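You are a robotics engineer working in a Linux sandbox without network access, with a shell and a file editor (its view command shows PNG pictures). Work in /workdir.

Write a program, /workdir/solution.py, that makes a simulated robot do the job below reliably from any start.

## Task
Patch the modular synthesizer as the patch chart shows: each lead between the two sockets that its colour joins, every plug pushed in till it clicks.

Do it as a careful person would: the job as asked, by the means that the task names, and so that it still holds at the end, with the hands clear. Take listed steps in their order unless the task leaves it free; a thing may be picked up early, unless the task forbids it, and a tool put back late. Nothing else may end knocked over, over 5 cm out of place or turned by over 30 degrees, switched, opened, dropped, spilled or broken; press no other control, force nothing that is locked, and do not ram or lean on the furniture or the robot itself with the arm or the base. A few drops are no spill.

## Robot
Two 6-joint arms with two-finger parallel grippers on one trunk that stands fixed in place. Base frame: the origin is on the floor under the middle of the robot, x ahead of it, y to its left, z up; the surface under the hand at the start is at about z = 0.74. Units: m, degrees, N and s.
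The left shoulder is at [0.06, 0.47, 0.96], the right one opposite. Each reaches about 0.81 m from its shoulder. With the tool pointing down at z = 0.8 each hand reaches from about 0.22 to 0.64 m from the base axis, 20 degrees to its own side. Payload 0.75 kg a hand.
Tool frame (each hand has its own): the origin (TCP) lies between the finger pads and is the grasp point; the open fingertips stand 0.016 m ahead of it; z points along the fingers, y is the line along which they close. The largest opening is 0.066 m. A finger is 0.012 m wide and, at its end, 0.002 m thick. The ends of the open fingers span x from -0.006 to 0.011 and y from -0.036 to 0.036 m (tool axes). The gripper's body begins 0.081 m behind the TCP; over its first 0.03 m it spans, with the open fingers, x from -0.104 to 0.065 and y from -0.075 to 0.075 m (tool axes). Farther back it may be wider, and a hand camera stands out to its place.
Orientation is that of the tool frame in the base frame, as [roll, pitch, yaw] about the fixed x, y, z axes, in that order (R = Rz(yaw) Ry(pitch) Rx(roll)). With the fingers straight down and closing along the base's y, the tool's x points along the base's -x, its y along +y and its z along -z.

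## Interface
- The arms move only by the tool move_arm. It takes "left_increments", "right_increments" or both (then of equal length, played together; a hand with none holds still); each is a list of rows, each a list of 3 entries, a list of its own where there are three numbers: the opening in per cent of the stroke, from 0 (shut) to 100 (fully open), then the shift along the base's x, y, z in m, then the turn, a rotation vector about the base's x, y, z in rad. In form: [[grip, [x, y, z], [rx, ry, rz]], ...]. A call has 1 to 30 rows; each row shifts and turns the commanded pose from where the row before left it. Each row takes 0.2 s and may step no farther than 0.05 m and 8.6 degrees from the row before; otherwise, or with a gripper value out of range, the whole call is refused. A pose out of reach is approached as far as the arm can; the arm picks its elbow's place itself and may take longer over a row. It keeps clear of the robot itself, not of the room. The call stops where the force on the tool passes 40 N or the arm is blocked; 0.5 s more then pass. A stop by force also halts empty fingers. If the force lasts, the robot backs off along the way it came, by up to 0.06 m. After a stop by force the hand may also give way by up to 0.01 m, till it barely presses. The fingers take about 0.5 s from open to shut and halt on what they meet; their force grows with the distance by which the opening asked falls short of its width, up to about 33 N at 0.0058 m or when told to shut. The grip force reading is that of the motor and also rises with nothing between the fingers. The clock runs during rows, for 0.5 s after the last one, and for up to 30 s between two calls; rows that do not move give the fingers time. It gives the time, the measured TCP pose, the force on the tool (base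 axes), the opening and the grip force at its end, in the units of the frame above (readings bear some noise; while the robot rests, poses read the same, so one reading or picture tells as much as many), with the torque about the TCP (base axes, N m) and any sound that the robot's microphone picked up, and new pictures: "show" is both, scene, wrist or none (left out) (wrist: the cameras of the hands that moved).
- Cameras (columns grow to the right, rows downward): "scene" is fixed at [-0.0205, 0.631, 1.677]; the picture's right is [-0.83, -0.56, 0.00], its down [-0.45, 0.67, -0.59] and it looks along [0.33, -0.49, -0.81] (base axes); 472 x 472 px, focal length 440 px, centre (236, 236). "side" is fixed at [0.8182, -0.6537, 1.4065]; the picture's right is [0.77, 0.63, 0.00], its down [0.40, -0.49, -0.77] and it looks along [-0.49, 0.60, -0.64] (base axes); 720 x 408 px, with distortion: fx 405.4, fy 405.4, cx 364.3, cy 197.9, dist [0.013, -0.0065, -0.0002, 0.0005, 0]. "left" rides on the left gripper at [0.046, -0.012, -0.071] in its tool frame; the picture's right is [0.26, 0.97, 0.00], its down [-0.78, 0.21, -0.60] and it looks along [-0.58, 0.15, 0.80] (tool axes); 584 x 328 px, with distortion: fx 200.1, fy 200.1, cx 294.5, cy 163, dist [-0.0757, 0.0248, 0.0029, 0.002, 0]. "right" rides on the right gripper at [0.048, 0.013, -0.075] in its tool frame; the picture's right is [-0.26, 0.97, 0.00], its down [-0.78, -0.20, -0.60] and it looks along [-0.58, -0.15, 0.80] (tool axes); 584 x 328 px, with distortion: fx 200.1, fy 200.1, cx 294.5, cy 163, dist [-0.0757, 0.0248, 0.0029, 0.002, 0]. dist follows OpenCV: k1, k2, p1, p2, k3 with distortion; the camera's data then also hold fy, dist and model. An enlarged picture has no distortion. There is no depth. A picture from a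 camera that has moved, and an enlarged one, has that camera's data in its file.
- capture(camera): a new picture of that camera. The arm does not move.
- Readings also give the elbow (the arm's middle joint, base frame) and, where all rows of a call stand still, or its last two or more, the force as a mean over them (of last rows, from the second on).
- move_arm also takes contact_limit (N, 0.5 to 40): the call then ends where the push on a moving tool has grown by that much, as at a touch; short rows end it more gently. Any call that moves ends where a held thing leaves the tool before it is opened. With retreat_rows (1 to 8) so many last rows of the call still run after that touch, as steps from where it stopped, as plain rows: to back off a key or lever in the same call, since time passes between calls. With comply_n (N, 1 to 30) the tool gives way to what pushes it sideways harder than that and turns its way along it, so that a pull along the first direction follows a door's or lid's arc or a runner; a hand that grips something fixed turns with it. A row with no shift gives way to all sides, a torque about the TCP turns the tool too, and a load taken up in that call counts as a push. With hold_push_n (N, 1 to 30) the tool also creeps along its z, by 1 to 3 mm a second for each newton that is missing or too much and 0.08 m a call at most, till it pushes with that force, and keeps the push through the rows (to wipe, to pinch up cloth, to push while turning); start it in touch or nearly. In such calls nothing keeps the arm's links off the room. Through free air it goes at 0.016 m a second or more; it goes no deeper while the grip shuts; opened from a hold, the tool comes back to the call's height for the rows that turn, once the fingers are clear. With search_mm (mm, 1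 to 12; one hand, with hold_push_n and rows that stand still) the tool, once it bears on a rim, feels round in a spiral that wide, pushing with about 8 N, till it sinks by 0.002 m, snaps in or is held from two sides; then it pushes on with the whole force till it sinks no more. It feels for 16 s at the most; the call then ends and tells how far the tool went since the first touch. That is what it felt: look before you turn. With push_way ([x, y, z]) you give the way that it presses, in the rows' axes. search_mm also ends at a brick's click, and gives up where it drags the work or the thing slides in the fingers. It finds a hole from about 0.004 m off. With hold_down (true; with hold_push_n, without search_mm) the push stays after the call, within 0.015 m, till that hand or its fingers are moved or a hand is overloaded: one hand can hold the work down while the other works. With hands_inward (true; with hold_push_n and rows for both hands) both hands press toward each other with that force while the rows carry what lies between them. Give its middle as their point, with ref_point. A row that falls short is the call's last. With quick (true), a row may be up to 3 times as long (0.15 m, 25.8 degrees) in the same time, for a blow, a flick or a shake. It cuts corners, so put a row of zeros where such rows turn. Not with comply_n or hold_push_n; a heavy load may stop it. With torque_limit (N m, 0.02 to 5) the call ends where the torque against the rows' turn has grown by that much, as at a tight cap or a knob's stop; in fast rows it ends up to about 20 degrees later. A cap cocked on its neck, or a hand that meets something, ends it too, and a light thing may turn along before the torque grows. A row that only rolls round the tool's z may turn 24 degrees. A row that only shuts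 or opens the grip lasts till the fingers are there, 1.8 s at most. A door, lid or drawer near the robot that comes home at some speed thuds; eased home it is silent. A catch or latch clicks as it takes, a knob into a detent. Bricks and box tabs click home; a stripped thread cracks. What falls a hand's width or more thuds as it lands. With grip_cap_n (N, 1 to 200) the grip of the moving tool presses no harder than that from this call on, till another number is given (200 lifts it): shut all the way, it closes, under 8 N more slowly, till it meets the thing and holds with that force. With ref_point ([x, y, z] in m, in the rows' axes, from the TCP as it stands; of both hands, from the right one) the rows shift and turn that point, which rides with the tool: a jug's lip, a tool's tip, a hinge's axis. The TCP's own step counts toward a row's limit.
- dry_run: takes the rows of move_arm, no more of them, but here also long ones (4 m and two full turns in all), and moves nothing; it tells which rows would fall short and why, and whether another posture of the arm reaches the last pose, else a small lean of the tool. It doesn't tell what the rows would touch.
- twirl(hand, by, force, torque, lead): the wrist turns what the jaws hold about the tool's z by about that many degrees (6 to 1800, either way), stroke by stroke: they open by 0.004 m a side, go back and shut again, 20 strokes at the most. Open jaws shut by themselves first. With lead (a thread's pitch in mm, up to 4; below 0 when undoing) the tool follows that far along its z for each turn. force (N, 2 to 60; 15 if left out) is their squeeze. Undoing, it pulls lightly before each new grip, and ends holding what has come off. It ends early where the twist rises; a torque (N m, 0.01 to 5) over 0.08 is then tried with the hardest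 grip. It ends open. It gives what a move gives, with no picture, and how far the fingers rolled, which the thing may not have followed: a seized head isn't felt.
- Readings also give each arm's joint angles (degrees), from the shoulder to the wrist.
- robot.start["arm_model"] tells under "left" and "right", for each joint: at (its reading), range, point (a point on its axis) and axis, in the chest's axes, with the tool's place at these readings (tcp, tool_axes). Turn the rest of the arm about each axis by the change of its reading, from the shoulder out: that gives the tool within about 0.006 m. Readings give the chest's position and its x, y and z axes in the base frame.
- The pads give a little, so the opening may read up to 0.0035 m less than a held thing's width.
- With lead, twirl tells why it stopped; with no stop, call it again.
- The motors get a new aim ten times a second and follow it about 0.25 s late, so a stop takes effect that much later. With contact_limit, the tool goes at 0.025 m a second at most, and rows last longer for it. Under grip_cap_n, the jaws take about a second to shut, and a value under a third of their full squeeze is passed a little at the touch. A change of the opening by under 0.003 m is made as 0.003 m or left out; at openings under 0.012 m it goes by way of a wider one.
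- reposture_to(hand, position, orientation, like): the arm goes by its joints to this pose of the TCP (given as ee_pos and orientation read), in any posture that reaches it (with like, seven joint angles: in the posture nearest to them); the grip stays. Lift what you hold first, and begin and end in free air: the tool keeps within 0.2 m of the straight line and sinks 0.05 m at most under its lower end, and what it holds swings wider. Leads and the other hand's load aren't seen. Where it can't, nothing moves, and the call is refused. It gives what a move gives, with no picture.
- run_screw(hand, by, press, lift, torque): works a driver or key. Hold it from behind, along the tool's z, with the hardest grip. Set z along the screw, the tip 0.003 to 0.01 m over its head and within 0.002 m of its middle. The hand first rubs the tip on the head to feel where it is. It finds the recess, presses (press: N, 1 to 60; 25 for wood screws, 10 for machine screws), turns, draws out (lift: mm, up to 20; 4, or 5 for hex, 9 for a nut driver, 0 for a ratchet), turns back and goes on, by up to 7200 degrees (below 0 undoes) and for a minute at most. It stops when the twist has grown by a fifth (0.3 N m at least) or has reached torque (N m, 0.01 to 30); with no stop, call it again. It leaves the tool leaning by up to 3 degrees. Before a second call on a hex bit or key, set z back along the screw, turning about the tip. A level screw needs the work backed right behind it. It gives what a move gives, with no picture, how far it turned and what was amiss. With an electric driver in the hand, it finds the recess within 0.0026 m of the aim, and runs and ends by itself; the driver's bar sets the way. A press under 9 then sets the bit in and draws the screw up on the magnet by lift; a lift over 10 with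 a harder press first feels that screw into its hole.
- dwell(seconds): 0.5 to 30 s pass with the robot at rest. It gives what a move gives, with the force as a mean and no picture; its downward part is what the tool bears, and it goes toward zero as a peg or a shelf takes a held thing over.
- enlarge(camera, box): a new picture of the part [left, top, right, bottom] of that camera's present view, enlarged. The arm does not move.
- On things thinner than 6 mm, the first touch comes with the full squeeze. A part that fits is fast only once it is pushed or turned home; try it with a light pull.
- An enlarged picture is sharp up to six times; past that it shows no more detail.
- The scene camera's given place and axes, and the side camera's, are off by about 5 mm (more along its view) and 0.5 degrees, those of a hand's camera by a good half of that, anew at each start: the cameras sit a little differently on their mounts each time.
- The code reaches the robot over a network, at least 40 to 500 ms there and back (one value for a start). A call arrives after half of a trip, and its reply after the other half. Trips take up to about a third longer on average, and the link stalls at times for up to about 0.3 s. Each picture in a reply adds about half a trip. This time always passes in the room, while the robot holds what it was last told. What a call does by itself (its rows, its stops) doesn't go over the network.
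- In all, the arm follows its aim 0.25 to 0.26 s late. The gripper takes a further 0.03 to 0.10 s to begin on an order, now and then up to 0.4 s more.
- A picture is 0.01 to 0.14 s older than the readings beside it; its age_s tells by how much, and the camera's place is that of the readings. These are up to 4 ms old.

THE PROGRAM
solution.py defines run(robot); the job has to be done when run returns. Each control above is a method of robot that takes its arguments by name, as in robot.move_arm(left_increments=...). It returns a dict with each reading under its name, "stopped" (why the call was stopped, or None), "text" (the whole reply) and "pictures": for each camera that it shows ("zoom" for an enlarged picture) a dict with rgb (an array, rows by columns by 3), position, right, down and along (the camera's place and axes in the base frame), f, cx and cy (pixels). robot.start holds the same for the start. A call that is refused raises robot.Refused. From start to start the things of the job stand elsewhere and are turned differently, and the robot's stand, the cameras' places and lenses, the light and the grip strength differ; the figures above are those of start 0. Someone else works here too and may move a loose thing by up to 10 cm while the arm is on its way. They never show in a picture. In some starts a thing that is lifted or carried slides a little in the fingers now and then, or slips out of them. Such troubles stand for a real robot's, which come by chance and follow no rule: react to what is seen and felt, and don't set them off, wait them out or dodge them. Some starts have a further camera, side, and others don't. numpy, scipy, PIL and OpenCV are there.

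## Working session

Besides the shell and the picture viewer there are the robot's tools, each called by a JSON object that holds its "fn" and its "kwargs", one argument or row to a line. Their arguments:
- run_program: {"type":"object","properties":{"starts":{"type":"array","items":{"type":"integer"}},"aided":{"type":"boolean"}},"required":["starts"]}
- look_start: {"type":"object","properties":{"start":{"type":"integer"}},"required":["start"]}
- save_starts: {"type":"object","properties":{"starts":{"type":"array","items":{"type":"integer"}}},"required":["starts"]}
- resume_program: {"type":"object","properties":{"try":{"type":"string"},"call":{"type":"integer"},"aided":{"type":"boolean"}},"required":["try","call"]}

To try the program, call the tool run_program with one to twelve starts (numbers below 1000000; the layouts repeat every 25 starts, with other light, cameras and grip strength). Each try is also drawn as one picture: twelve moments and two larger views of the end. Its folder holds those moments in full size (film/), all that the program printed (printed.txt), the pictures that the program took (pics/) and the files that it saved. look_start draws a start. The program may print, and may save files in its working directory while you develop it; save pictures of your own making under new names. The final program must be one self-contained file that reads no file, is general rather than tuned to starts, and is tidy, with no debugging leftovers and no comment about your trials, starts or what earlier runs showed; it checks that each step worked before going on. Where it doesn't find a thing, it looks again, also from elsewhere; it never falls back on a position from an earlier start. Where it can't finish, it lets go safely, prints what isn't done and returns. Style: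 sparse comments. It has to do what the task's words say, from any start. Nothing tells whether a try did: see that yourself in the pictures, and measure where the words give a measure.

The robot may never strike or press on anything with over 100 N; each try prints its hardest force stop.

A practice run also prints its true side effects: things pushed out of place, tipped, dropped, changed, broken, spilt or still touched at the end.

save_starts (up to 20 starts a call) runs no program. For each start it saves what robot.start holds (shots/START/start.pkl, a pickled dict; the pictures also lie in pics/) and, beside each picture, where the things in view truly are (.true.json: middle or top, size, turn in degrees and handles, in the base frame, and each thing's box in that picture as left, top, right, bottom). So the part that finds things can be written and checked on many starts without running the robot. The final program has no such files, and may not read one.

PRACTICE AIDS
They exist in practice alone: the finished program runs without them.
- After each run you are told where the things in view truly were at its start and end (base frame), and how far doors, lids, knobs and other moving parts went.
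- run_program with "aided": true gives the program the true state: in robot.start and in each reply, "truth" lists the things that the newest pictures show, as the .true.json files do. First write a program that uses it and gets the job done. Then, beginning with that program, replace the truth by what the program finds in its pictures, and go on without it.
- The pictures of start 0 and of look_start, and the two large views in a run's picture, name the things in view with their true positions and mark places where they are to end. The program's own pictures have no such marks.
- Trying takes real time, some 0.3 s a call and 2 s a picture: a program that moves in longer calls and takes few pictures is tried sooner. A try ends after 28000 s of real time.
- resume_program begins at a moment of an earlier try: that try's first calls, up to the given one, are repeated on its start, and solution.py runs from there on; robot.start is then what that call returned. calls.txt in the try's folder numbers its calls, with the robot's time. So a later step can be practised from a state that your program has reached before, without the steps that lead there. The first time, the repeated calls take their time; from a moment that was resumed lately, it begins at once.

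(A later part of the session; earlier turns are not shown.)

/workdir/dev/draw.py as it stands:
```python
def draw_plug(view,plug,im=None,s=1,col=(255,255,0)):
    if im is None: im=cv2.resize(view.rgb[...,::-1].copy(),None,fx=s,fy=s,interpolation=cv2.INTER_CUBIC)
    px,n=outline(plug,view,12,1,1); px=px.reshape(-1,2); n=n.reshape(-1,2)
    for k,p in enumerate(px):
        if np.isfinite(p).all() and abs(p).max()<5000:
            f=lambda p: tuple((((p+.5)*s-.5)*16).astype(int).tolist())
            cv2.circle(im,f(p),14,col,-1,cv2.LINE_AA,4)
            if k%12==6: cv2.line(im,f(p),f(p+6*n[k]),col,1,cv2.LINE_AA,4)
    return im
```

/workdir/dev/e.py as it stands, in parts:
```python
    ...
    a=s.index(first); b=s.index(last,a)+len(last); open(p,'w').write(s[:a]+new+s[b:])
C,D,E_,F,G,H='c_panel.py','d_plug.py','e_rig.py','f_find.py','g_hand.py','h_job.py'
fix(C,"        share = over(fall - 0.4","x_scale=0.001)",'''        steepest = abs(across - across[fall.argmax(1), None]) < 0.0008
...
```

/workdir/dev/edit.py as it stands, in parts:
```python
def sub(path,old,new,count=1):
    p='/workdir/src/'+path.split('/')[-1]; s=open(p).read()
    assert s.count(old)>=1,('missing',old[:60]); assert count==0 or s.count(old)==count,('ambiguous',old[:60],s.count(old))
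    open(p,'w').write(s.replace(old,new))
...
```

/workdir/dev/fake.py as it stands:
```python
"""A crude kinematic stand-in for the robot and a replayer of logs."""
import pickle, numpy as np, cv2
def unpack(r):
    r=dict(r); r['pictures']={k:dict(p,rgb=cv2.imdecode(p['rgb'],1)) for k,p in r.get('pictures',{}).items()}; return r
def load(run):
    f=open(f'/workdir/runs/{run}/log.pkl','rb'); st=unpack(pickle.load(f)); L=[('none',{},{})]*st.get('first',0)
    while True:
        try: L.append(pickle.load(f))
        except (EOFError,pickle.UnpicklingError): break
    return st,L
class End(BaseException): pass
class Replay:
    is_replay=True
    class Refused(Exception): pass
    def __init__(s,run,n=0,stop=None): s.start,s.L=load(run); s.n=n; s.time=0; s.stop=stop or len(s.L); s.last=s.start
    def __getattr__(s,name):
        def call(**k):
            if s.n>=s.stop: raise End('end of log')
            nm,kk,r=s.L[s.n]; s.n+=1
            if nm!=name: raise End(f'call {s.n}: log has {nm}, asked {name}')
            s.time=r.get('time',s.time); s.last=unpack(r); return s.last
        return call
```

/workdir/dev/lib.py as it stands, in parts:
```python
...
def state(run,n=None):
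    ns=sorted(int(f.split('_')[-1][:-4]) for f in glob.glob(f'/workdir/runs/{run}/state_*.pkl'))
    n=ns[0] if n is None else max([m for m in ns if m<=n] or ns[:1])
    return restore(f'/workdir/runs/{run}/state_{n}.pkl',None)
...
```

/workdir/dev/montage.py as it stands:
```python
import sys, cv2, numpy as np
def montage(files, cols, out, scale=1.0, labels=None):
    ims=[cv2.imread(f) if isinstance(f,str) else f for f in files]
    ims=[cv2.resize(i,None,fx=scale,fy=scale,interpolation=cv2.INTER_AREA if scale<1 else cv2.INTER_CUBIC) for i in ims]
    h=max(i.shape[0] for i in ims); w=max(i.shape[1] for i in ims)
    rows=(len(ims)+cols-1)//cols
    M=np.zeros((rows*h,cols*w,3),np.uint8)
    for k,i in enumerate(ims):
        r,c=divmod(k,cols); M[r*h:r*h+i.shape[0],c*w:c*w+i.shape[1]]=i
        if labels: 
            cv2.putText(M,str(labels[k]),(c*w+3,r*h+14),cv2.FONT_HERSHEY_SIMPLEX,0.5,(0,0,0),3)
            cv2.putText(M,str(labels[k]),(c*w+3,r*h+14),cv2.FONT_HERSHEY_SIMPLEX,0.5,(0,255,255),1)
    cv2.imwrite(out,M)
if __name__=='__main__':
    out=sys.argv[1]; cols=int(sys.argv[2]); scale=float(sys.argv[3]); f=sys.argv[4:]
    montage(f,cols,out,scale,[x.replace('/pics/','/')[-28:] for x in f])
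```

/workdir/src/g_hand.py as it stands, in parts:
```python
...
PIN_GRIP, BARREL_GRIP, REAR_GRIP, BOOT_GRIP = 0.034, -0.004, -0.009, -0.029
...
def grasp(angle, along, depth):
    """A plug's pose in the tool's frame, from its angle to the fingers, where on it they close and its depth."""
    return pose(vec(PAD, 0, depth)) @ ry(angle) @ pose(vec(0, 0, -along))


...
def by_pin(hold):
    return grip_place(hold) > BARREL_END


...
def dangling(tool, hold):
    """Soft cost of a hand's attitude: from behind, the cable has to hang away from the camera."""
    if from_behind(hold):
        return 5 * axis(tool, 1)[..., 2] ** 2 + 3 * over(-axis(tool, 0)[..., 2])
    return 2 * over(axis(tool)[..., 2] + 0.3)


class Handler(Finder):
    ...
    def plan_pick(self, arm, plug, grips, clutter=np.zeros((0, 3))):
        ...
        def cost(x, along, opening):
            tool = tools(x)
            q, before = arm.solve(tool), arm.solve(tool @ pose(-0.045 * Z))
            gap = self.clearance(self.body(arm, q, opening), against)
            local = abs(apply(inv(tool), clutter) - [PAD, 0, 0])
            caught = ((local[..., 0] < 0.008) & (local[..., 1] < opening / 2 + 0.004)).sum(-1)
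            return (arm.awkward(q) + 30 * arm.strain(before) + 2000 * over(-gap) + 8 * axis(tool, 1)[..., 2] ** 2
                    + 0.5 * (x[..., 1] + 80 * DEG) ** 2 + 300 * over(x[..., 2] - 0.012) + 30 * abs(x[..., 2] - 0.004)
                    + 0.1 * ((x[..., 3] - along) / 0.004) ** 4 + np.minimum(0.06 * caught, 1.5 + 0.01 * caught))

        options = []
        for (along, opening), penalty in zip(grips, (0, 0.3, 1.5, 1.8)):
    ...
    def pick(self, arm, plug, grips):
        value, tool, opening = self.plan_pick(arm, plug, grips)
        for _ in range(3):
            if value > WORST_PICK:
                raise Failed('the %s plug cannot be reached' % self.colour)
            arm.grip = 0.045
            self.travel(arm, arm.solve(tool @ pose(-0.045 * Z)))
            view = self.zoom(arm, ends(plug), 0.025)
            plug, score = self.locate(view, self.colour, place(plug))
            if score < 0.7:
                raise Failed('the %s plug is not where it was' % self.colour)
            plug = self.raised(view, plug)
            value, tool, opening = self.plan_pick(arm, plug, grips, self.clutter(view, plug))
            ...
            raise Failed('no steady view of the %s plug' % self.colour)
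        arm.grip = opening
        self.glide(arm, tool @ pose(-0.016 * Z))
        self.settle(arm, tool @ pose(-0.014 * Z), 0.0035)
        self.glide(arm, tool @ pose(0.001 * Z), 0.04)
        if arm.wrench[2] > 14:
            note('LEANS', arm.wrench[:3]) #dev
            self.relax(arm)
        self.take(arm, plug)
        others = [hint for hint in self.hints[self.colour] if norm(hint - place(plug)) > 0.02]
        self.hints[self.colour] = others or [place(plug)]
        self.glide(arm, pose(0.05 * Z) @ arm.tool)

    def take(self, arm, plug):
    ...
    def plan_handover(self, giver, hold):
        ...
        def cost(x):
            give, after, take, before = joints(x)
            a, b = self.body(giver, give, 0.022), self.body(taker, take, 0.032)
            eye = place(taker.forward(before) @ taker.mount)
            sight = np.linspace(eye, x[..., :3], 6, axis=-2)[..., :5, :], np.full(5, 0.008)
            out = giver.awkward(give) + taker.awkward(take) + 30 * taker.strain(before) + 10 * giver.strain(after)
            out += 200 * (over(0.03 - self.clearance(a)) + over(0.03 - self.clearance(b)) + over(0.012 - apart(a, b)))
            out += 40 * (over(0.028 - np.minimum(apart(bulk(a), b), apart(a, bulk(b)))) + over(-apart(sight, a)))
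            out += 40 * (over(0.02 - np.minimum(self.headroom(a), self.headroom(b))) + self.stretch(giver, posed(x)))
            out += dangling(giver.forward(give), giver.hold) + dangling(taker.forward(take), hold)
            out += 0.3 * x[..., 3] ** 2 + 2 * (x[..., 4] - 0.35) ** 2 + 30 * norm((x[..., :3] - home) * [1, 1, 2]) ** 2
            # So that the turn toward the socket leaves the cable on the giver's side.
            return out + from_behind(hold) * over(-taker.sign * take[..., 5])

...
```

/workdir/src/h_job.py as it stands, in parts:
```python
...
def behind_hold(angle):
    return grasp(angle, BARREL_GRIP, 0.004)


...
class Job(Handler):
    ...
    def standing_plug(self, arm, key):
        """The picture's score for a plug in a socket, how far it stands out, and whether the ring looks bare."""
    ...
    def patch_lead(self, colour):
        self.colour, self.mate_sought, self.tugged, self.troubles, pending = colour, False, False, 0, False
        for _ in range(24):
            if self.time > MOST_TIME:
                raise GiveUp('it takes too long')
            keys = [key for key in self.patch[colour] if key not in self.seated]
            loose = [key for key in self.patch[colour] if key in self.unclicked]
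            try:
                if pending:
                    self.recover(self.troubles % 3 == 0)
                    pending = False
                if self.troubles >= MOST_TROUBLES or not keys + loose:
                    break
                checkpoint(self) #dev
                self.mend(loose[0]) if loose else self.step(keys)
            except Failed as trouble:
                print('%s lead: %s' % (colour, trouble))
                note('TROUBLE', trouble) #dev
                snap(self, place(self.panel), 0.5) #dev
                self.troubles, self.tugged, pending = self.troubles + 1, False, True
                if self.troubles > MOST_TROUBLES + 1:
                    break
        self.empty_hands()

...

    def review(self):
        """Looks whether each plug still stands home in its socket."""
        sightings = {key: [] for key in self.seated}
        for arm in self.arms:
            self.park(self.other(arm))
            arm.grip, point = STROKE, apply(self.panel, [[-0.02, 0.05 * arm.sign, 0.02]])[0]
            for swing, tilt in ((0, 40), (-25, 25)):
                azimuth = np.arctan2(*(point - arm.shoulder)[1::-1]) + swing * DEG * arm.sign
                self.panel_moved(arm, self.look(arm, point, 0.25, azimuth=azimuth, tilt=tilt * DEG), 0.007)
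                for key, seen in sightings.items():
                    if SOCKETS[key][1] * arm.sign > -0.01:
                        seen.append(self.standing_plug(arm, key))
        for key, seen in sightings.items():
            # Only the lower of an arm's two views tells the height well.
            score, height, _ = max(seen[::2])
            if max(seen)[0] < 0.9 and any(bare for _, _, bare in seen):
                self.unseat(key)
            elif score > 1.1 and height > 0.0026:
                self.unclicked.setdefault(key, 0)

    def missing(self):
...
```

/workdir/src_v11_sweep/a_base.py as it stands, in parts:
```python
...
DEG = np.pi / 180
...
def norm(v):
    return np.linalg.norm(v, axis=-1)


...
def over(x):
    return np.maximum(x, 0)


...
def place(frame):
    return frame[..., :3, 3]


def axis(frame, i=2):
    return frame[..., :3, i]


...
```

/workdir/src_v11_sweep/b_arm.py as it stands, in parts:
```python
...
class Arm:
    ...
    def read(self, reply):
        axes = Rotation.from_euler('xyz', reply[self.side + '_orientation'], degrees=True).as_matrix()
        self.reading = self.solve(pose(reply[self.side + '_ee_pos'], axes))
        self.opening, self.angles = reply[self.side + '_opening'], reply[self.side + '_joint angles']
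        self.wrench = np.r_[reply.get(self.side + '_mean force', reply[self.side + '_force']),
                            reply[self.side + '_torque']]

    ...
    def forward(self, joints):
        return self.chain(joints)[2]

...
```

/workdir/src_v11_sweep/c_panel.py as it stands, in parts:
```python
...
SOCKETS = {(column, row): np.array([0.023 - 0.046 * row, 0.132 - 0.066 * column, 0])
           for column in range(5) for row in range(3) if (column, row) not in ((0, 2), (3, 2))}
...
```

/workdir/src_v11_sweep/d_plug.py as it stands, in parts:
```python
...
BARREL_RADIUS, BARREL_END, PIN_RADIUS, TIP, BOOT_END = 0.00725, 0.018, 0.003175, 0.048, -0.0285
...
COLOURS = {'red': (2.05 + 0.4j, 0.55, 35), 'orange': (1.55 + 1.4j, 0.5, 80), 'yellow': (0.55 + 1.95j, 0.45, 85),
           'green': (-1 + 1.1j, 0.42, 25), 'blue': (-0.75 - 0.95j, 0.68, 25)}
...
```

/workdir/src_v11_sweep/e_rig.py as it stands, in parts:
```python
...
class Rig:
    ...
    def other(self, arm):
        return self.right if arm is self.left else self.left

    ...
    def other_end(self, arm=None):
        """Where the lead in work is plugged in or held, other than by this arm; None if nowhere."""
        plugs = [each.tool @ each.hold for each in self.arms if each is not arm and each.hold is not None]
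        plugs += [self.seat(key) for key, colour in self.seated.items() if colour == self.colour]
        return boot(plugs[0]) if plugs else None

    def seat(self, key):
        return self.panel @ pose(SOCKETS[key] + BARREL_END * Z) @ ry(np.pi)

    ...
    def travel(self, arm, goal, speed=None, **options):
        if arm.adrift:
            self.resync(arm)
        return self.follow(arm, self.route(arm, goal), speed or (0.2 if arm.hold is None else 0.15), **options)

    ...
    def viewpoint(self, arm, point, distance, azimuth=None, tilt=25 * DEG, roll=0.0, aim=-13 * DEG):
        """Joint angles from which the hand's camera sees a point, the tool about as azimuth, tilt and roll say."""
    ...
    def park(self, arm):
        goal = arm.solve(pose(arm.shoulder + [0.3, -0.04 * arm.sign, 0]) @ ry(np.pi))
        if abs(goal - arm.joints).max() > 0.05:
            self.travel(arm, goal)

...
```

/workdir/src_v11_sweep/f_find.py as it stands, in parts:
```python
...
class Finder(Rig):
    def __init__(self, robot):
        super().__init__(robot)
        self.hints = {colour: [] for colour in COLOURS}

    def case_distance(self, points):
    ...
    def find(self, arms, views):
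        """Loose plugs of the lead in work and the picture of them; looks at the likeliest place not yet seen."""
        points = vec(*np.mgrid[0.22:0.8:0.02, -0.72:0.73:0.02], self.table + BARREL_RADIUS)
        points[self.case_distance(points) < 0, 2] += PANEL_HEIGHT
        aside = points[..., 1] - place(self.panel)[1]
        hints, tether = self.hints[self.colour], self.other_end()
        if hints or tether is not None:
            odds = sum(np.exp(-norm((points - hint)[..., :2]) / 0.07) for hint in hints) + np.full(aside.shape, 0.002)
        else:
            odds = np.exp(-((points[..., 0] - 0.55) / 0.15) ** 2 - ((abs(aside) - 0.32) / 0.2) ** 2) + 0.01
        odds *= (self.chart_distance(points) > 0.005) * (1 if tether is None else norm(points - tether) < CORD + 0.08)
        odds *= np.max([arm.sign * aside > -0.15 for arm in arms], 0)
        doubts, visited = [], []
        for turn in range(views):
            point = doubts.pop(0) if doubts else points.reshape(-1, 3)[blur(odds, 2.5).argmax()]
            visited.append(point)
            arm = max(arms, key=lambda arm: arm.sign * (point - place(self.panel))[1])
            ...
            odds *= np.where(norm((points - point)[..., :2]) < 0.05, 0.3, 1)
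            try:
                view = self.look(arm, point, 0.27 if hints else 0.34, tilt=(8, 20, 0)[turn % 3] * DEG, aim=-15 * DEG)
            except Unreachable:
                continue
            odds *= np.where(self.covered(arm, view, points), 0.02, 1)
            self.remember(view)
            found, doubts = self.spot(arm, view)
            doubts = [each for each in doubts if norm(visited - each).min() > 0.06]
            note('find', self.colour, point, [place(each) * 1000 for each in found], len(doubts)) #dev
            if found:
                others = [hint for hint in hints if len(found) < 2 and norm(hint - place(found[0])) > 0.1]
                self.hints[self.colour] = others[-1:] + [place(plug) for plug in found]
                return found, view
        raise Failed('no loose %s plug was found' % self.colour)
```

```bash
cd /workdir; cat src/a_base.py src/b_arm.py
```

```text
"""Patch the modular synthesizer as its chart shows.

Both arms are first calibrated against the socket rings. A plug is then picked up by its pin, passed
to the other hand, which takes the barrel from behind, and pushed into its socket till it clicks.
"""
from contextlib import suppress

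import cv2
import numpy as np
from scipy import ndimage
from scipy.optimize import least_squares
from scipy.spatial.transform import Rotation

X, Y, Z = np.eye(3)
DEG = np.pi / 180
random = np.random.default_rng(0)


class Failed(Exception):
    pass


class Unreachable(Failed):
    pass


class Stopped(Failed):
    pass


class GiveUp(Exception):
    pass


# ---------------------------------------------------------------- geometry (poses are 4 x 4, batched)

def norm(v):
    return np.linalg.norm(v, axis=-1)


def unit(v):
    return v / np.maximum(norm(v), 1e-12)[..., None]


def dot(a, b):
    return (a * b).sum(-1)


def over(x):
    return np.maximum(x, 0)


def vec(*parts):
    return np.stack(np.broadcast_arrays(*parts), -1).astype(float)


def pose(position=(0, 0, 0), axes=np.eye(3)):
    position = np.asarray(position, float)
    out = np.zeros(np.broadcast_shapes(position.shape[:-1], axes.shape[:-2]) + (4, 4))
    out[..., :3, :3], out[..., :3, 3], out[..., 3, 3] = axes, position, 1
    return out


def spin(angle, i, j):
    out = pose(np.zeros(np.shape(angle) + (3,)))
    out[..., i, i] = out[..., j, j] = np.cos(angle)
    out[..., j, i], out[..., i, j] = np.sin(angle), -np.sin(angle)
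    return out


def rx(angle):
    return spin(angle, 1, 2)


def ry(angle):
    return spin(angle, 2, 0)


def rz(angle):
    return spin(angle, 0, 1)


def place(frame):
    return frame[..., :3, 3]


def axis(frame, i=2):
    return frame[..., :3, i]


def inv(frame):
    axes = np.swapaxes(frame[..., :3, :3], -1, -2)
    return pose(-(axes @ frame[..., :3, 3:])[..., 0], axes)


def apply(frame, points):
    return np.asarray(points) @ np.swapaxes(frame[..., :3, :3], -1, -2) + frame[..., None, :3, 3]


def nudge(six):
    return pose(six[..., :3], Rotation.from_rotvec(six[..., 3:]).as_matrix())


def between(a, b):
    step = inv(a) @ b
    return np.concatenate([place(step), Rotation.from_matrix(step[..., :3, :3]).as_rotvec()], -1)


def turn_between(a, b):
    return Rotation.from_matrix(b[..., :3, :3] @ np.swapaxes(a[..., :3, :3], -1, -2)).as_rotvec()


def facing(position, direction):
    """A pose with z along the direction and y level."""
    return (pose(position) @ rz(np.arctan2(direction[..., 1], direction[..., 0]))
            @ ry(np.arctan2(norm(direction[..., :2]), direction[..., 2])))


def box_distance(points, low, high):
    out = np.maximum(low - points, points - high)
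    return norm(over(out)) + np.minimum(out.max(-1), 0)


def rod_distance(points, a, b):
    share = np.clip((points - a) @ (b - a) / dot(b - a, b - a), 0, 1)
    return norm(points - a - share[..., None] * (b - a))


def minimise(cost, middle, spread, rounds=14, size=300, first=1500):
    """Evolutionary search; cost takes a batch of parameter rows."""
    middle, spread = np.array(middle, float), np.array(spread, float)
    pool = np.vstack([middle, middle + spread * random.uniform(-1, 1, (first, len(middle)))])
    costs = cost(pool)
    for turn in range(rounds):
        keep = np.argsort(costs)[:max(size // (3 + turn), 12)]
        pool, costs = pool[keep], costs[keep]
        a, b, c = pool[random.integers(len(pool), size=(3, size))]
        young = a + (b - c) * random.uniform(0, 1, (size, 1))
        young += spread * random.normal(size=young.shape) * 0.12 * 0.7 ** turn
        pool, costs = np.vstack([pool, young]), np.concatenate([costs, cost(young)])
    return pool[costs.argmin()], costs.min()


# ---------------------------------------------------------------- pictures

def camera_pose(picture):
    axes = np.stack([picture['right'], picture['down'], picture['along']], 1)
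    return pose(picture['position'], Rotation.from_matrix(axes).as_matrix())


def sample(image, pixels):
    flat = np.nan_to_num(pixels, nan=-9).clip(-9, 9999).astype(np.float32).reshape(-1, pixels.shape[-2], 2)
    parts = [cv2.remap(image, part, None, cv2.INTER_LINEAR) for part in np.array_split(flat, len(flat) // 30000 + 1)]
    return np.concatenate(parts).reshape(pixels.shape[:-1] + image.shape[2:])


def blur(image, sigma):
    return cv2.GaussianBlur(image.astype(np.float32), (0, 0), sigma)


def chroma(rgb):
    """log(red / green) + i log(green / blue), with the camera's tone curve taken out."""
    rgb = rgb.astype(np.float32)
    return np.log((rgb + 4) / (315 - rgb)) @ np.complex64([1, 1j - 1, -1j])


class View:
    def __init__(self, picture, frame, cast=0):
        self.rgb, self.pose, self.cast = np.asarray(picture['rgb']), frame, cast
        self.f = np.array([picture['f'], picture.get('fy', picture['f'])], float)
        self.centre = np.array([picture['cx'], picture['cy']], float)
        self.dist = np.array(picture.get('dist', np.zeros(5)), float)
        self.size = np.array(self.rgb.shape[1::-1])

    def project(self, points, frame=None):
        frame = self.pose if frame is None else frame
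        local = (points - place(frame)) @ frame[:3, :3]
        flat = local[..., :2] / np.where(local[..., 2:] > 0.005, local[..., 2:], np.nan)
        if self.dist.any():
            k1, k2, p1, p2, k3 = self.dist
            x, y = flat[..., 0], flat[..., 1]
            r = x * x + y * y
            gain = 1 + r * (k1 + r * (k2 + r * k3)) + 2 * (p1 * y + p2 * x)
            flat = flat * gain[..., None] + r[..., None] * [p2, p1]
        return flat * self.f + self.centre

    def rays(self, pixels):
        flat = (np.reshape(pixels, (-1, 1, 2)) - self.centre) / self.f
        flat = cv2.undistortPointsIter(flat, np.eye(3), self.dist, None, None, (cv2.TERM_CRITERIA_COUNT, 25, 0))
        return unit(np.c_[flat[:, 0], np.ones(len(flat))] @ self.pose[:3, :3].T)

    def shows(self, points, border=0):
        pixels = self.project(points)
        return ((pixels >= border) & (pixels <= self.size - 1 - border)).all(-1)

    def rectify(self, plane, half, step):
        """The picture laid on the x-y plane of a pose; returns it with each pixel's place in that plane."""
        grid = vec(*np.meshgrid(*(np.arange(-h, h, step) for h in half), indexing='ij'), 0)
        return sample(self.rgb, self.project(apply(plane, grid))), grid


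# ---------------------------------------------------------------- the arms

UPPER_ARM, FOREARM, HAND = 0.3059, 0.3, 0.2
STROKE = 0.066
JOINT_LOW = np.array([-120, -60, 22, -150, 16, -166]) * DEG
JOINT_HIGH = np.array([120, 78, 155, 150, 118, 166]) * DEG
JOINT_STOPS = np.array([[-170, -90, 5, -172, 3, -172], [170, 80.5, 164, 172, 124.5, 172]]) * DEG
PLAY = np.array([0.17, 0.62, 0.43, 0.25, 0.1, 0.22]) * DEG
STIFFNESS = np.array([43, 235, 250, 40, 90, 20])

# Balls (x, y, z, radius) that cover the hand; a finger's y counts from its pad.
FINGER_BALLS = np.array([
    [0, 1, 13.5, 2], [7.5, 1, 14, 2], [3.5, 2, 9, 3], [-1, 3, 3, 4], [7, 3, 3, 4], [-3, 5, -5, 5], [7.5, 5.5, -5, 5.5],
    [-5, 7, -15, 6], [8, 9, -15, 7], [-8, 11, -30, 10], [12, 13, -30, 11], [-16, 14, -52, 14], [14, 16, -50, 15],
    [0, 15, -73, 22]]) / 1000
BODY_BALLS = np.array([
    [0, -56, -94, 27], [0, -20, -94, 27], [0, 20, -94, 27], [0, 56, -94, 27], [-87, 0, -125, 36], [-45, 0, -125, 26],
    [0, 0, -130, 40], [0, 0, -168, 40], [0, 0, -205, 45]]) / 1000
CAMERA_BALL = np.array([53, 13, -87, 14]) / 1000
# The outline of a fingertip as the hand camera sees it.
FINGER_OUTLINE = np.array([[-15, 3.63, -25], [-1.2, -0.17, 15], [8.87, 0.09, 15.6], [14.6, 14.8, -15]]) / 1000


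def sag(joints):
    """How far gravity pulls the joints off their command."""
    fore = joints[..., 1] + joints[..., 2]
    lever = np.sin(fore) + 0.3 * (np.sin(fore) * np.cos(joints[..., 4])
                                  + np.cos(fore) * np.cos(joints[..., 3]) * np.sin(joints[..., 4]))
    return vec(0, 0.62 * (1.6 * np.sin(joints[..., 1]) + lever), 0.48 * lever, 0, 0, 0) * DEG


class Arm:
    def __init__(self, start, side):
        self.side, self.sign = side, 1 if side == 'left' else -1
        self.shoulder = np.add(start['chest position'], start['arm_model'][side]['point'][1])
        self.offset = np.zeros(6)
        self.read(start)
        self.mount = self.given_mount = inv(self.tool) @ camera_pose(start['pictures'][side])
        self.lens = View(start['pictures'][side], self.mount)
        self.command = self.reading - sag(self.joints)
        self.grip, self.cast, self.adrift, self.held_down = STROKE, 0, False, False
        # The held plug's pose in the tool's frame, and whether the last look failed to confirm it.
        self.hold, self.unsure = None, False

    def read(self, reply):
        axes = Rotation.from_euler('xyz', reply[self.side + '_orientation'], degrees=True).as_matrix()
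        self.reading = self.solve(pose(reply[self.side + '_ee_pos'], axes))
        self.opening, self.angles = reply[self.side + '_opening'], reply[self.side + '_joint angles']
        self.wrench = np.r_[reply.get(self.side + '_mean force', reply[self.side + '_force']),
                            reply[self.side + '_torque']]

    @property
    def joints(self):
        return self.reading + self.offset

    @property
    def tool(self):
        return self.forward(self.joints)

    def chain(self, joints):
        q = np.moveaxis(joints, -1, 0)
        elbow = pose(self.shoulder) @ rz(q[0]) @ ry(q[1]) @ pose(UPPER_ARM * Z)
        wrist = elbow @ ry(q[2]) @ pose(FOREARM * Z)
        return elbow, wrist, wrist @ rz(q[3]) @ ry(q[4]) @ rz(q[5]) @ pose(HAND * Z)

    def forward(self, joints):
        return self.chain(joints)[2]

    def solve(self, tool):
        wrist = place(tool) - HAND * axis(tool) - self.shoulder
        waist = np.arctan2(wrist[..., 1], wrist[..., 0])
        bend = (dot(wrist, wrist) - UPPER_ARM ** 2 - FOREARM ** 2) / (2 * UPPER_ARM * FOREARM)
        elbow = np.arccos(np.clip(bend, -1, 1))
        lift = (np.arctan2(norm(wrist[..., :2]), wrist[..., 2])
                - np.arctan2(FOREARM * np.sin(elbow), UPPER_ARM + FOREARM * np.cos(elbow)))
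        w = ry(-lift - elbow) @ rz(-waist) @ tool
        # Out of reach shows as a negative elbow angle.
        return vec(waist, lift, elbow - over(bend - 1), np.arctan2(w[..., 1, 2], w[..., 0, 2]),
                   np.arccos(np.clip(w[..., 2, 2], -1, 1)), np.arctan2(w[..., 2, 1], -w[..., 2, 0]))

    def strain(self, joints):
        """Zero inside the joints' working range."""
        reading = joints - self.offset
        return (over(JOINT_LOW - reading) + over(reading - JOINT_HIGH)).sum(-1)

    def awkward(self, joints):
        """Soft cost of a posture: near a joint's limit or a singularity."""
        q = joints - self.offset
        return (30 * self.strain(joints) + 3 * over(35 * DEG - q[..., 4]) ** 2 + 3 * over(35 * DEG - q[..., 2]) ** 2
                + 0.1 * q[..., 3] ** 2 + 0.02 * q[..., 5] ** 2)

    def balls(self, joints, opening):
        elbow, wrist, tool = self.chain(joints)
        finger = FINGER_BALLS + [0, opening / 2, 0, 0]
        hand = np.vstack([finger, finger * [1, -1, 1, 1], CAMERA_BALL * [1, -self.sign, 1, 1], BODY_BALLS])
        links = [apply(end, np.outer([0, -0.06, -0.12, -0.18, -0.24], Z)) for end in (wrist, elbow)]
        return np.concatenate([apply(tool, hand[:, :3])] + links, -2), np.r_[hand[:, 3], np.full(10, 0.045)]

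    def yielding(self, joints, wrench):
        """How far the command must lie beyond the joints for the tool to exert a force and torque."""
        tool, moved = self.forward(joints), self.forward(joints + 1e-5 * np.eye(6))
        return wrench @ np.c_[place(moved) - place(tool), turn_between(tool, moved)].T / 1e-5 / STIFFNESS

    def commands(self, path, speed):
        """One command a row for a path of true joint angles, allowing for sag and for the play in the joints."""
        readings = np.vstack([self.reading, path - self.offset])
        lead = self.command - self.reading + sag(self.joints)
        slack = np.clip(lead, -PLAY, PLAY)
        rest = np.clip(lead - slack, -0.3 * PLAY, 0.3 * PLAY)
        commands = [self.command]
        for before, now in zip(readings, readings[1:]):
            way = np.clip((now - before) / (0.03 * DEG), -1, 1)
            slack = np.where(way * slack > 0.7 * PLAY * abs(way), slack,
                             slack + abs(way) * (0.8 * PLAY * np.sign(way) - slack))
            commands.append(now - sag(now + self.offset) + slack + rest)
        commands = np.array(commands)
        poses = self.forward(commands)
        steps = between(poses[:-1], poses[1:])
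        clock = np.r_[0, np.cumsum(np.maximum(norm(steps[:, :3]) / (0.2 * speed), norm(steps[:, 3:]) / 0.125))]
        ticks = np.linspace(0, clock[-1], int(clock[-1] * 1.1) + 2)[1:]
        return vec(*(np.interp(np.r_[ticks, clock[-1]], clock, joint) for joint in commands.T))

    def rows(self, commands):
        poses = self.forward(np.vstack([self.command, commands]))
        # Shifts count in tenths of a millimetre; rounding the places instead keeps the errors from adding up.
        return [[float(100 * self.grip / STROKE), shift.tolist(), turn.tolist()]
                for shift, turn in zip(np.diff(place(poses).round(4), axis=0), turn_between(poses[:-1], poses[1:]))]
```

```bash
cd /workdir; cat dev/ho1.py; cat dev/lib.py; cat dev/edit.py; cat dev/x14.py; ls runs | tail -40
```

```text
from lib import *
import time
# replan every hand-over of run 032 from its checkpoint several times: spread of values
runs=sorted(os.path.basename(r) for r in glob.glob('/workdir/runs/032_start*'))
cases=[]
for name in runs:
    L=open(f'/workdir/runs/{name}/notes.txt').read().split('\n')
    last=None
    for l in L:
        if 'checkpoint' in l: last=int(l[1:].split()[0])
        if 'handover plan' in l: cases.append((name,last))
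pickle.dump(cases,open('/workdir/view/hocases.pkl','wb'))
print(len(cases))
t=time.time()
for name,n in cases[int(sys.argv[1])::int(sys.argv[2])]:
    J=state(name,n); hs=[a for a in J.arms if a.hold is not None]
    if len(hs)!=1: continue
    g=hs[0]; hold=behind_hold(28*DEG) if by_pin(g.hold) else grasp(-80 * DEG, PIN_GRIP + 0.001, 0.008)
    vs=[J.plan_handover(g,hold) for _ in range(4)]
    print(name,n,g.side,by_pin(g.hold),round(grip_angle(g.hold)/DEG),np.round([v[0] for v in vs],2),np.round([axis(g.forward(v[1][0]))[2] for v in vs],2),flush=True)
print(time.time()-t)
"""from lib import *: all of src plus the harness, for offline work"""
import glob,sys,os,pickle
sys.path.insert(0,'/workdir/dev')
exec(''.join(open(f).read() for f in sorted(glob.glob('/workdir/src/[a-z]_*.py'))).replace('def run(robot):','def real_run(robot):'))
exec(open('/workdir/dev/harness.py').read())
exec(open('/workdir/dev/draw.py').read())
from fake import load,unpack,Replay,End
from montage import montage
def note(*a):
    if os.environ.get('ECHO'): print(*[('%.2f' % x) if isinstance(x, float) else str(x) for x in a])
def state(run,n=None):
    ns=sorted(int(f.split('_')[-1][:-4]) for f in glob.glob(f'/workdir/runs/{run}/state_*.pkl'))
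    n=ns[0] if n is None else max([m for m in ns if m<=n] or ns[:1])
    return restore(f'/workdir/runs/{run}/state_{n}.pkl',None)
def views(run,J=None,first=0):
    """(call number, arm side, View, zoomed) of all wrist pictures"""
    st,L=load(run); J=J or state(run); cast={}
    for i,(n,k,r) in enumerate(L,1):
        if 'left_ee_pos' in r:
            for a in J.arms: a.read(r)
        for c in('left','right'):
            if c in r.get('pictures',{}) and c not in cast: cast[c]=colour_cast(unpack(r)['pictures'][c]['rgb'])
        if i<first: continue
        for c,p in unpack(r)['pictures'].items():
            side=k['camera'] if c=='zoom' else c
            if side in('left','right'):
                a=getattr(J,side); yield i,side,View(p,a.tool@a.mount,getattr(a,'cast',0) or cast.get(side,0)),c=='zoom'
def true_plug(t):
    d=np.array([np.sin(t['yaw']*DEG),-np.cos(t['yaw']*DEG),0]); 
    return d
def sub(path,old,new,count=1):
    p='/workdir/src/'+path.split('/')[-1]; s=open(p).read()
    assert s.count(old)>=1,('missing',old[:60]); assert count==0 or s.count(old)==count,('ambiguous',old[:60],s.count(old))
    open(p,'w').write(s.replace(old,new))
def cut(path,first,nxt,new):
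    p='/workdir/src/'+path.split('/')[-1]; s=open(p).read(); assert s.count(first)==1,('first',first,s.count(first))
    a=s.index(first); b=s.index(nxt,a+1) if nxt else len(s); open(p,'w').write(s[:a]+new+s[b:])
MOST_TIME = 2000
def experiment(robot):
    real_run(robot); print('time',robot.time); note('DONE')
    p=robot.capture(camera='side' if 'side' in _CAMS else 'scene')
031_start6
031_start7
031_start82
032_start150
032_start151
032_start152
032_start153
032_start154
032_start156
032_start157
032_start158
032_start162
032_start165
032_start169
032_start173
033_start200
033_start201
033_start202
033_start203
033_start204
033_start205
033_start206
033_start207
033_start208
033_start209
033_start210
033_start211
034_start156
034_start206
034_start31
034_start32
034_start6
034_start7
035_start206
035_start207
035_start31
035_start32
035_start6
035_start7
035_start81
```

```bash
cd /workdir/dev; export OMP_NUM_THREADS=1
python3 - <<'E'
from edit import *
sub('g_hand.py',"""            out += dangling(giver.forward(give), giver.hold) + dangling(taker.forward(take), hold)
""","""            out += dangling(giver.forward(give), giver.hold) + dangling(taker.forward(take), hold)
            # A giver that reaches up from below gets the lead draped over it.
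            out += 6 * over(axis(giver.forward(give))[..., 2] + 0.3)
""")
E
cat > ho2.py <<'E'
from lib import *
cases=pickle.load(open('/workdir/view/hocases.pkl','rb'))
seen=set()
for name,n in cases[int(sys.argv[1])::23]:
    J=state(name,n); hs=[a for a in J.arms if a.hold is not None]
    if len(hs)!=1 or not by_pin(hs[0].hold): continue
    g=hs[0]; hold=behind_hold(28*DEG); out=[]
    for ang in (-100,-90,-80,-74,-68,-60,-50):
        g.hold=grasp(ang*DEG,PIN_GRIP,0.006)
        v=J.plan_handover(g,hold); out.append('%d: %.1f z%.2f'%(ang,v[0],axis(g.forward(v[1][0]))[2]))
    print(name,n,g.side,len(J.seated),' | '.join(out),flush=True)
E
(python3 ho2.py 0 & python3 ho2.py 11; wait)
grep -h "in hand" ../runs/032_*/notes.txt | awk '{print}' | head -3
```

```text
032_start150 42 right 0 -100: 0.2 z-0.85 | -90: 0.3 z-0.85 | -80: 0.9 z-0.87 | -74: 1.6 z-0.30 | -68: 2.8 z-0.32 | -60: 4.6 z-0.30 | -50: 5.2 z-0.30
032_start153 83 right 1 -100: 0.3 z-0.89 | -90: 0.4 z-0.89 | -80: 1.2 z-0.91 | -74: 2.2 z-0.30 | -68: 3.3 z-0.30 | -60: 5.3 z-0.30 | -50: 5.9 z-0.30
032_start152 40 right 0 -100: 0.2 z-0.88 | -90: 0.3 z-0.88 | -80: 0.9 z-0.91 | -74: 1.8 z-0.30 | -68: 2.9 z-0.31 | -60: 4.9 z-0.30 | -50: 5.5 z-0.27
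032_start156 265 left 4 -100: 0.3 z-0.91 | -90: 0.4 z-0.88 | -80: 1.0 z-0.92 | -74: 2.0 z-0.30 | -68: 3.2 z-0.30 | -60: 5.1 z-0.30 | -50: 6.3 z-0.30
032_start154 171 right 3 -100: 0.4 z-0.91 | -90: 0.5 z-0.89 | -80: 1.1 z-0.91 | -74: 2.0 z-0.30 | -68: 3.3 z-0.30 | -60: 5.3 z-0.30 | -50: 6.3 z-0.30
032_start158 175 left 2 -100: 0.2 z-0.66 | -90: 0.3 z-0.84 | -80: 0.9 z-0.30 | -74: 1.6 z-0.30 | -68: 2.7 z-0.30 | -60: 4.5 z-0.31 | -50: 5.3 z-0.30
032_start157 299 left 4 -100: 0.2 z-0.76 | -90: 0.3 z-0.86 | -80: 1.0 z-0.30 | -74: 1.7 z-0.30 | -68: 2.8 z-0.30 | -60: 4.6 z-0.30 | -50: 5.7 z-0.26
032_start165 221 left 4 -100: 0.2 z-0.88 | -90: 0.3 z-0.84 | -80: 0.9 z-0.91 | -74: 1.7 z-0.30 | -68: 2.9 z-0.30 | -60: 5.1 z-0.30 | -50: 6.0 z-0.30
032_start162 212 left 4 -100: 0.3 z-0.91 | -90: 0.4 z-0.89 | -80: 1.2 z-0.30 | -74: 2.0 z-0.30 | -68: 3.4 z-0.30 | -60: 5.0 z-0.30 | -50: 5.9 z-0.30
032_start173 212 right 3 -100: 0.4 z-0.92 | -90: 0.5 z-0.92 | -80: 1.1 z-0.94 | -74: 2.2 z-0.30 | -68: 3.4 z-0.34 | -60: 5.4 z-0.30 | -50: 7.0 z-0.31
[37 114s] in hand right [38.27 -0.04  5.97] -86.08 along 34.63 score 1.62 4.90
[41 124s] in hand right [38.32 -0.06  6.09] -85.97 along 34.66 score 1.61 4.90
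[44 132s] in hand right [38.29 -0.06  5.8 ] -86.15 along 34.66 score 1.71 4.90
```

```bash
cd /workdir/dev; export OMP_NUM_THREADS=1
grep -h "pick plan" ../runs/032_start150/notes.txt | head -3 | cut -c1-170
python3 - <<'E'
import glob,re,collections
import numpy as np
rows=[]
for f in sorted(glob.glob('/workdir/runs/03[0-2]_*/notes.txt')):
    L=open(f).read().split('\n'); last=None
    for i,l in enumerate(L):
        if 'pick plan' in l: last=l
        if 'gripped' in l and last:
            m=re.findall(r'-?\d+\.?\d*(?:e[-+]\d+)?',last.split('pick plan')[1])
            nxt=[x for x in L[i:i+12] if 'in hand' in x]
            a=float(nxt[0].split(']')[2].split()[0]) if nxt else np.nan
            rows.append((f.split('/')[-2],float(m[1]),float(m[3]),float(m[5]),a)); last=None
r=np.array([x[1:] for x in rows]); print(len(r))
for name,sel in (('pin',r[:,1]>20),('barrel',abs(r[:,1])<20),('boot',r[:,1]<-20)):
    print(name,sel.sum(),np.percentile(r[sel,0],[0,5,25,50,75,95,100]).round(),np.nanpercentile(r[sel,3],[0,5,25,50,75,95,100]).round(),np.percentile(r[sel,2],[50,90,100]).round(1))
print([x for x in rows if x[1]>-76 and x[2]>-20])
E
cat > ho3.py <<'E'
from lib import *
cases=pickle.load(open('/workdir/view/hocases.pkl','rb'))
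for name,n in cases[int(sys.argv[1])::50]:
    J=state(name,n); hs=[a for a in J.arms if a.hold is not None]
    if len(hs)!=1: continue
    g=hs[0]; hold=grasp(-80 * DEG, PIN_GRIP + 0.001, 0.008); out=[]
    for ang in (-120,-100,-80,-60,-40,-20,10,30):
        g.hold=grasp(ang*DEG,REAR_GRIP,0.006)
        v=J.plan_handover(g,hold); out.append('%d: %.1f z%.2f'%(ang,v[0],axis(g.forward(v[1][0]))[2]))
    print(name,n,g.side,len(J.seated),' | '.join(out),flush=True)
E
(python3 ho3.py 0 & python3 ho3.py 11; wait)
```

```text
[30 102s]    pick plan left [-66.43 -85.67] [36.21 30.61] 0.02 103.18 1 [-56.33  99.59 -44.4   -4.4   14.02 -84.3 ]
[30 102s]    pick plan left [-66.98 -86.03] [38.84 28.88] 0.02 125.31 0 [-56.79  99.12 -62.61  -2.76  13.82 -84.87]
[30 102s]    pick plan right [ -0.2  -83.81] [10.34 33.54] 0.02 0.19 1 [ 18.48  59.55  62.39   0.88  52.76 -10.19]
145
pin 118 [-120.  -92.  -89.  -87.  -86.  -81.  -67.] [-129.  -91.  -88.  -85.  -83.  -78.  -63.] [0.2 0.3 4.6]
barrel 9 [-100.  -96.  -90.  -86.  -83.  -75.  -71.] [-100.  -96.  -90.  -82.  -78.  -68.  -65.] [0.3 1.3 1.4]
boot 18 [-96. -94. -79. -77. -74. -68. -67.] [nan nan nan nan nan nan nan] [0.2 2.9 3. ]
[('032_start157', -66.56, 33.34, 0.24, -65.08), ('032_start157', -71.01, -5.68, 0.6, -71.07), ('032_start162', -72.38, 33.59, 0.15, -67.77)]
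032_start150 608 left 9 -120: 2.4 z-0.30 | -100: 0.3 z-0.31 | -80: 0.2 z-0.64 | -60: 0.1 z-0.73 | -40: 0.2 z-0.75 | -20: 0.3 z-0.69 | 10: 0.3 z-0.54 | 30: 0.6 z-0.81
032_start150 42 right 0 -120: 2.5 z-0.30 | -100: 0.4 z-0.34 | -80: 0.3 z-0.59 | -60: 0.2 z-0.73 | -40: 0.2 z-0.76 | -20: 0.3 z-0.31 | 10: 0.2 z-0.51 | 30: 0.7 z-0.81
032_start156 408 left 7 -120: 2.4 z-0.30 | -100: 0.3 z-0.31 | -80: 0.2 z-0.67 | -60: 0.2 z-0.75 | -40: 0.2 z-0.77 | -20: 0.3 z-0.70 | 10: 0.4 z-0.56 | 30: 0.6 z-0.84
032_start154 342 left 7 -120: 2.5 z-0.30 | -100: 0.4 z-0.30 | -80: 0.2 z-0.58 | -60: 0.2 z-0.70 | -40: 0.2 z-0.72 | -20: 0.3 z-0.32 | 10: 0.2 z-0.58 | 30: 0.7 z-0.82
032_start169 79 right 1 -120: 2.5 z-0.30 | -100: 0.4 z-0.33 | -80: 0.2 z-0.62 | -60: 0.2 z-0.72 | -40: 0.2 z-0.75 | -20: 0.3 z-0.30 | 10: 0.2 z-0.54 | 30: 0.6 z-0.81
032_start165 84 right 1 -120: 2.4 z-0.30 | -100: 0.3 z-0.35 | -80: 0.2 z-0.61 | -60: 0.1 z-0.71 | -40: 0.2 z-0.76 | -20: 0.3 z-0.67 | 10: 0.3 z-0.59 | 30: 0.6 z-0.81
numpy/lib/_nanfunctions_impl.py:1406: RuntimeWarning: All-NaN slice encountered
  return _nanquantile_unchecked(
```

```bash
cd /workdir/dev; export OMP_NUM_THREADS=1
python3 - <<'E'
from edit import *
sub('g_hand.py',"""            caught = ((local[..., 0] < 0.008) & (local[..., 1] < opening / 2 + 0.004)).sum(-1)
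""","""            caught = ((local[..., 0] < 0.008) & (local[..., 1] < opening / 2 + 0.004)).sum(-1)
            # Beyond these angles the plug cannot be passed on.
            skew = over(x[..., 1] + 82 * DEG if along > BARREL_END else -100 * DEG - x[..., 1])
""")
sub('g_hand.py',"""                    + 0.1 * ((x[..., 3] - along) / 0.004) ** 4 + np.minimum(0.06 * caught, 1.5 + 0.01 * caught))
""","""                    + 0.1 * ((x[..., 3] - along) / 0.004) ** 4 + np.minimum(0.06 * caught, 1.5 + 0.01 * caught)
                    + np.minimum(10 * skew, 2))
""")
sub('g_hand.py',"""        value, tool, opening = self.plan_pick(arm, plug, grips)
        for _ in range(3):
""","""        value, tool, opening = self.plan_pick(arm, plug, grips)
        self.missed = place(plug)
        for _ in range(3):
""")
sub('g_hand.py',"""        self.take(arm, plug)
        others = [hint""","""        self.take(arm, plug)
        self.missed = None
        others = [hint""")
sub('f_find.py',"""        self.hints = {colour: [] for colour in COLOURS}
""","""        # Where each lead's plugs were last seen, and where a plug could not be picked up.
        self.hints, self.missed = {colour: [] for colour in COLOURS}, None
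""")
sub('f_find.py',"""        hints, tether = self.hints[self.colour], self.other_end()
""","""        hints, tether = self.hints[self.colour], self.other_end()
        # After a failed pick the lead's other plug gets a turn.
        tether, self.missed = self.missed if tether is None else tether, None
""")
sub('f_find.py',"""            doubts = [each for each in doubts if norm(visited - each).min() > 0.06]
""","""            found = [plug for plug in found if tether is None or norm(place(plug) - tether) > 0.02]
            doubts = [each for each in doubts if norm(visited - each).min() > 0.06]
""")
sub('h_job.py',"""    def review(self):
""","""    def stands_out(self, key):
        \"\"\"Whether closer looks from two sides bear out that a plug is not home.\"\"\"
        arm, point, seen = self.left if SOCKETS[key][1] > 0 else self.right, place(self.seat(key)), []
        self.park(self.other(arm))
        for swing in (-30, 30):
            azimuth = np.arctan2(*(point - arm.shoulder)[1::-1]) + swing * DEG
            self.travel(arm, self.viewpoint(arm, point, 0.2, azimuth, 45 * DEG))
            seen.append(self.standing_plug(arm, key))
        return all(height > 0.002 for score, height, _ in seen if score > 1.1)

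    def review(self):
""")
sub('h_job.py',"""            elif score > 1.1 and height > 0.0026:
                self.unclicked.setdefault(key, 0)
""","""            elif score > 1.1 and height > 0.0026 and key not in self.unclicked and self.stands_out(key):
                self.unclicked[key] = 0
""")
sub('h_job.py',"""        self.colour, self.mate_sought, self.tugged, self.troubles, pending = colour, False, False, 0, False
""","""        self.colour, self.missed, self.troubles = colour, None, 0
        self.mate_sought = self.tugged = pending = False
""")
E
cat ../runs/033_start206/printed.txt | cut -c1-160 | head -40; sed -n 1,400p ../runs/033_start206/calls.txt | awk 'NR>38 && NR<130' | cut -c1-150 | awk 'NR%3==0' | head -40
```

```text
blue lead: the pin did not find its socket
blue lead: the plug has slipped in the fingers
blue lead: the pin did not find its socket
blue lead: the plug has slipped in the fingers
blue lead: the plug has slipped in the fingers
blue lead: the pin did not find its socket
red lead: the pin did not find its socket
red lead: the plug has slipped in the fingers
red lead: the right hand missed the plug
red lead: the pin did not find its socket
Stopped: it takes too long.
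Not patched: orange, yellow, green, blue.
41 123.4 s move_arm
44 126.7 s move_arm
47 130.0 s move_arm
50 133.6 s move_arm
53 136.9 s move_arm
56 140.4 s move_arm
59 143.7 s move_arm
62 147.0 s move_arm
65 150.3 s move_arm
68 153.6 s move_arm
71 157.0 s move_arm
74 160.3 s move_arm
77 163.7 s move_arm
80 176.1 s move_arm
83 182.9 s move_arm
86 190.2 s move_arm
89 198.9 s enlarge
92 204.2 s move_arm
95 213.6 s move_arm
98 220.0 s move_arm
101 232.6 s move_arm
104 235.9 s move_arm
107 240.6 s move_arm
110 249.6 s move_arm
113 253.7 s move_arm
116 257.1 s enlarge
119 265.0 s move_arm
122 274.7 s move_arm
125 284.1 s move_arm
128 290.5 s move_arm
```

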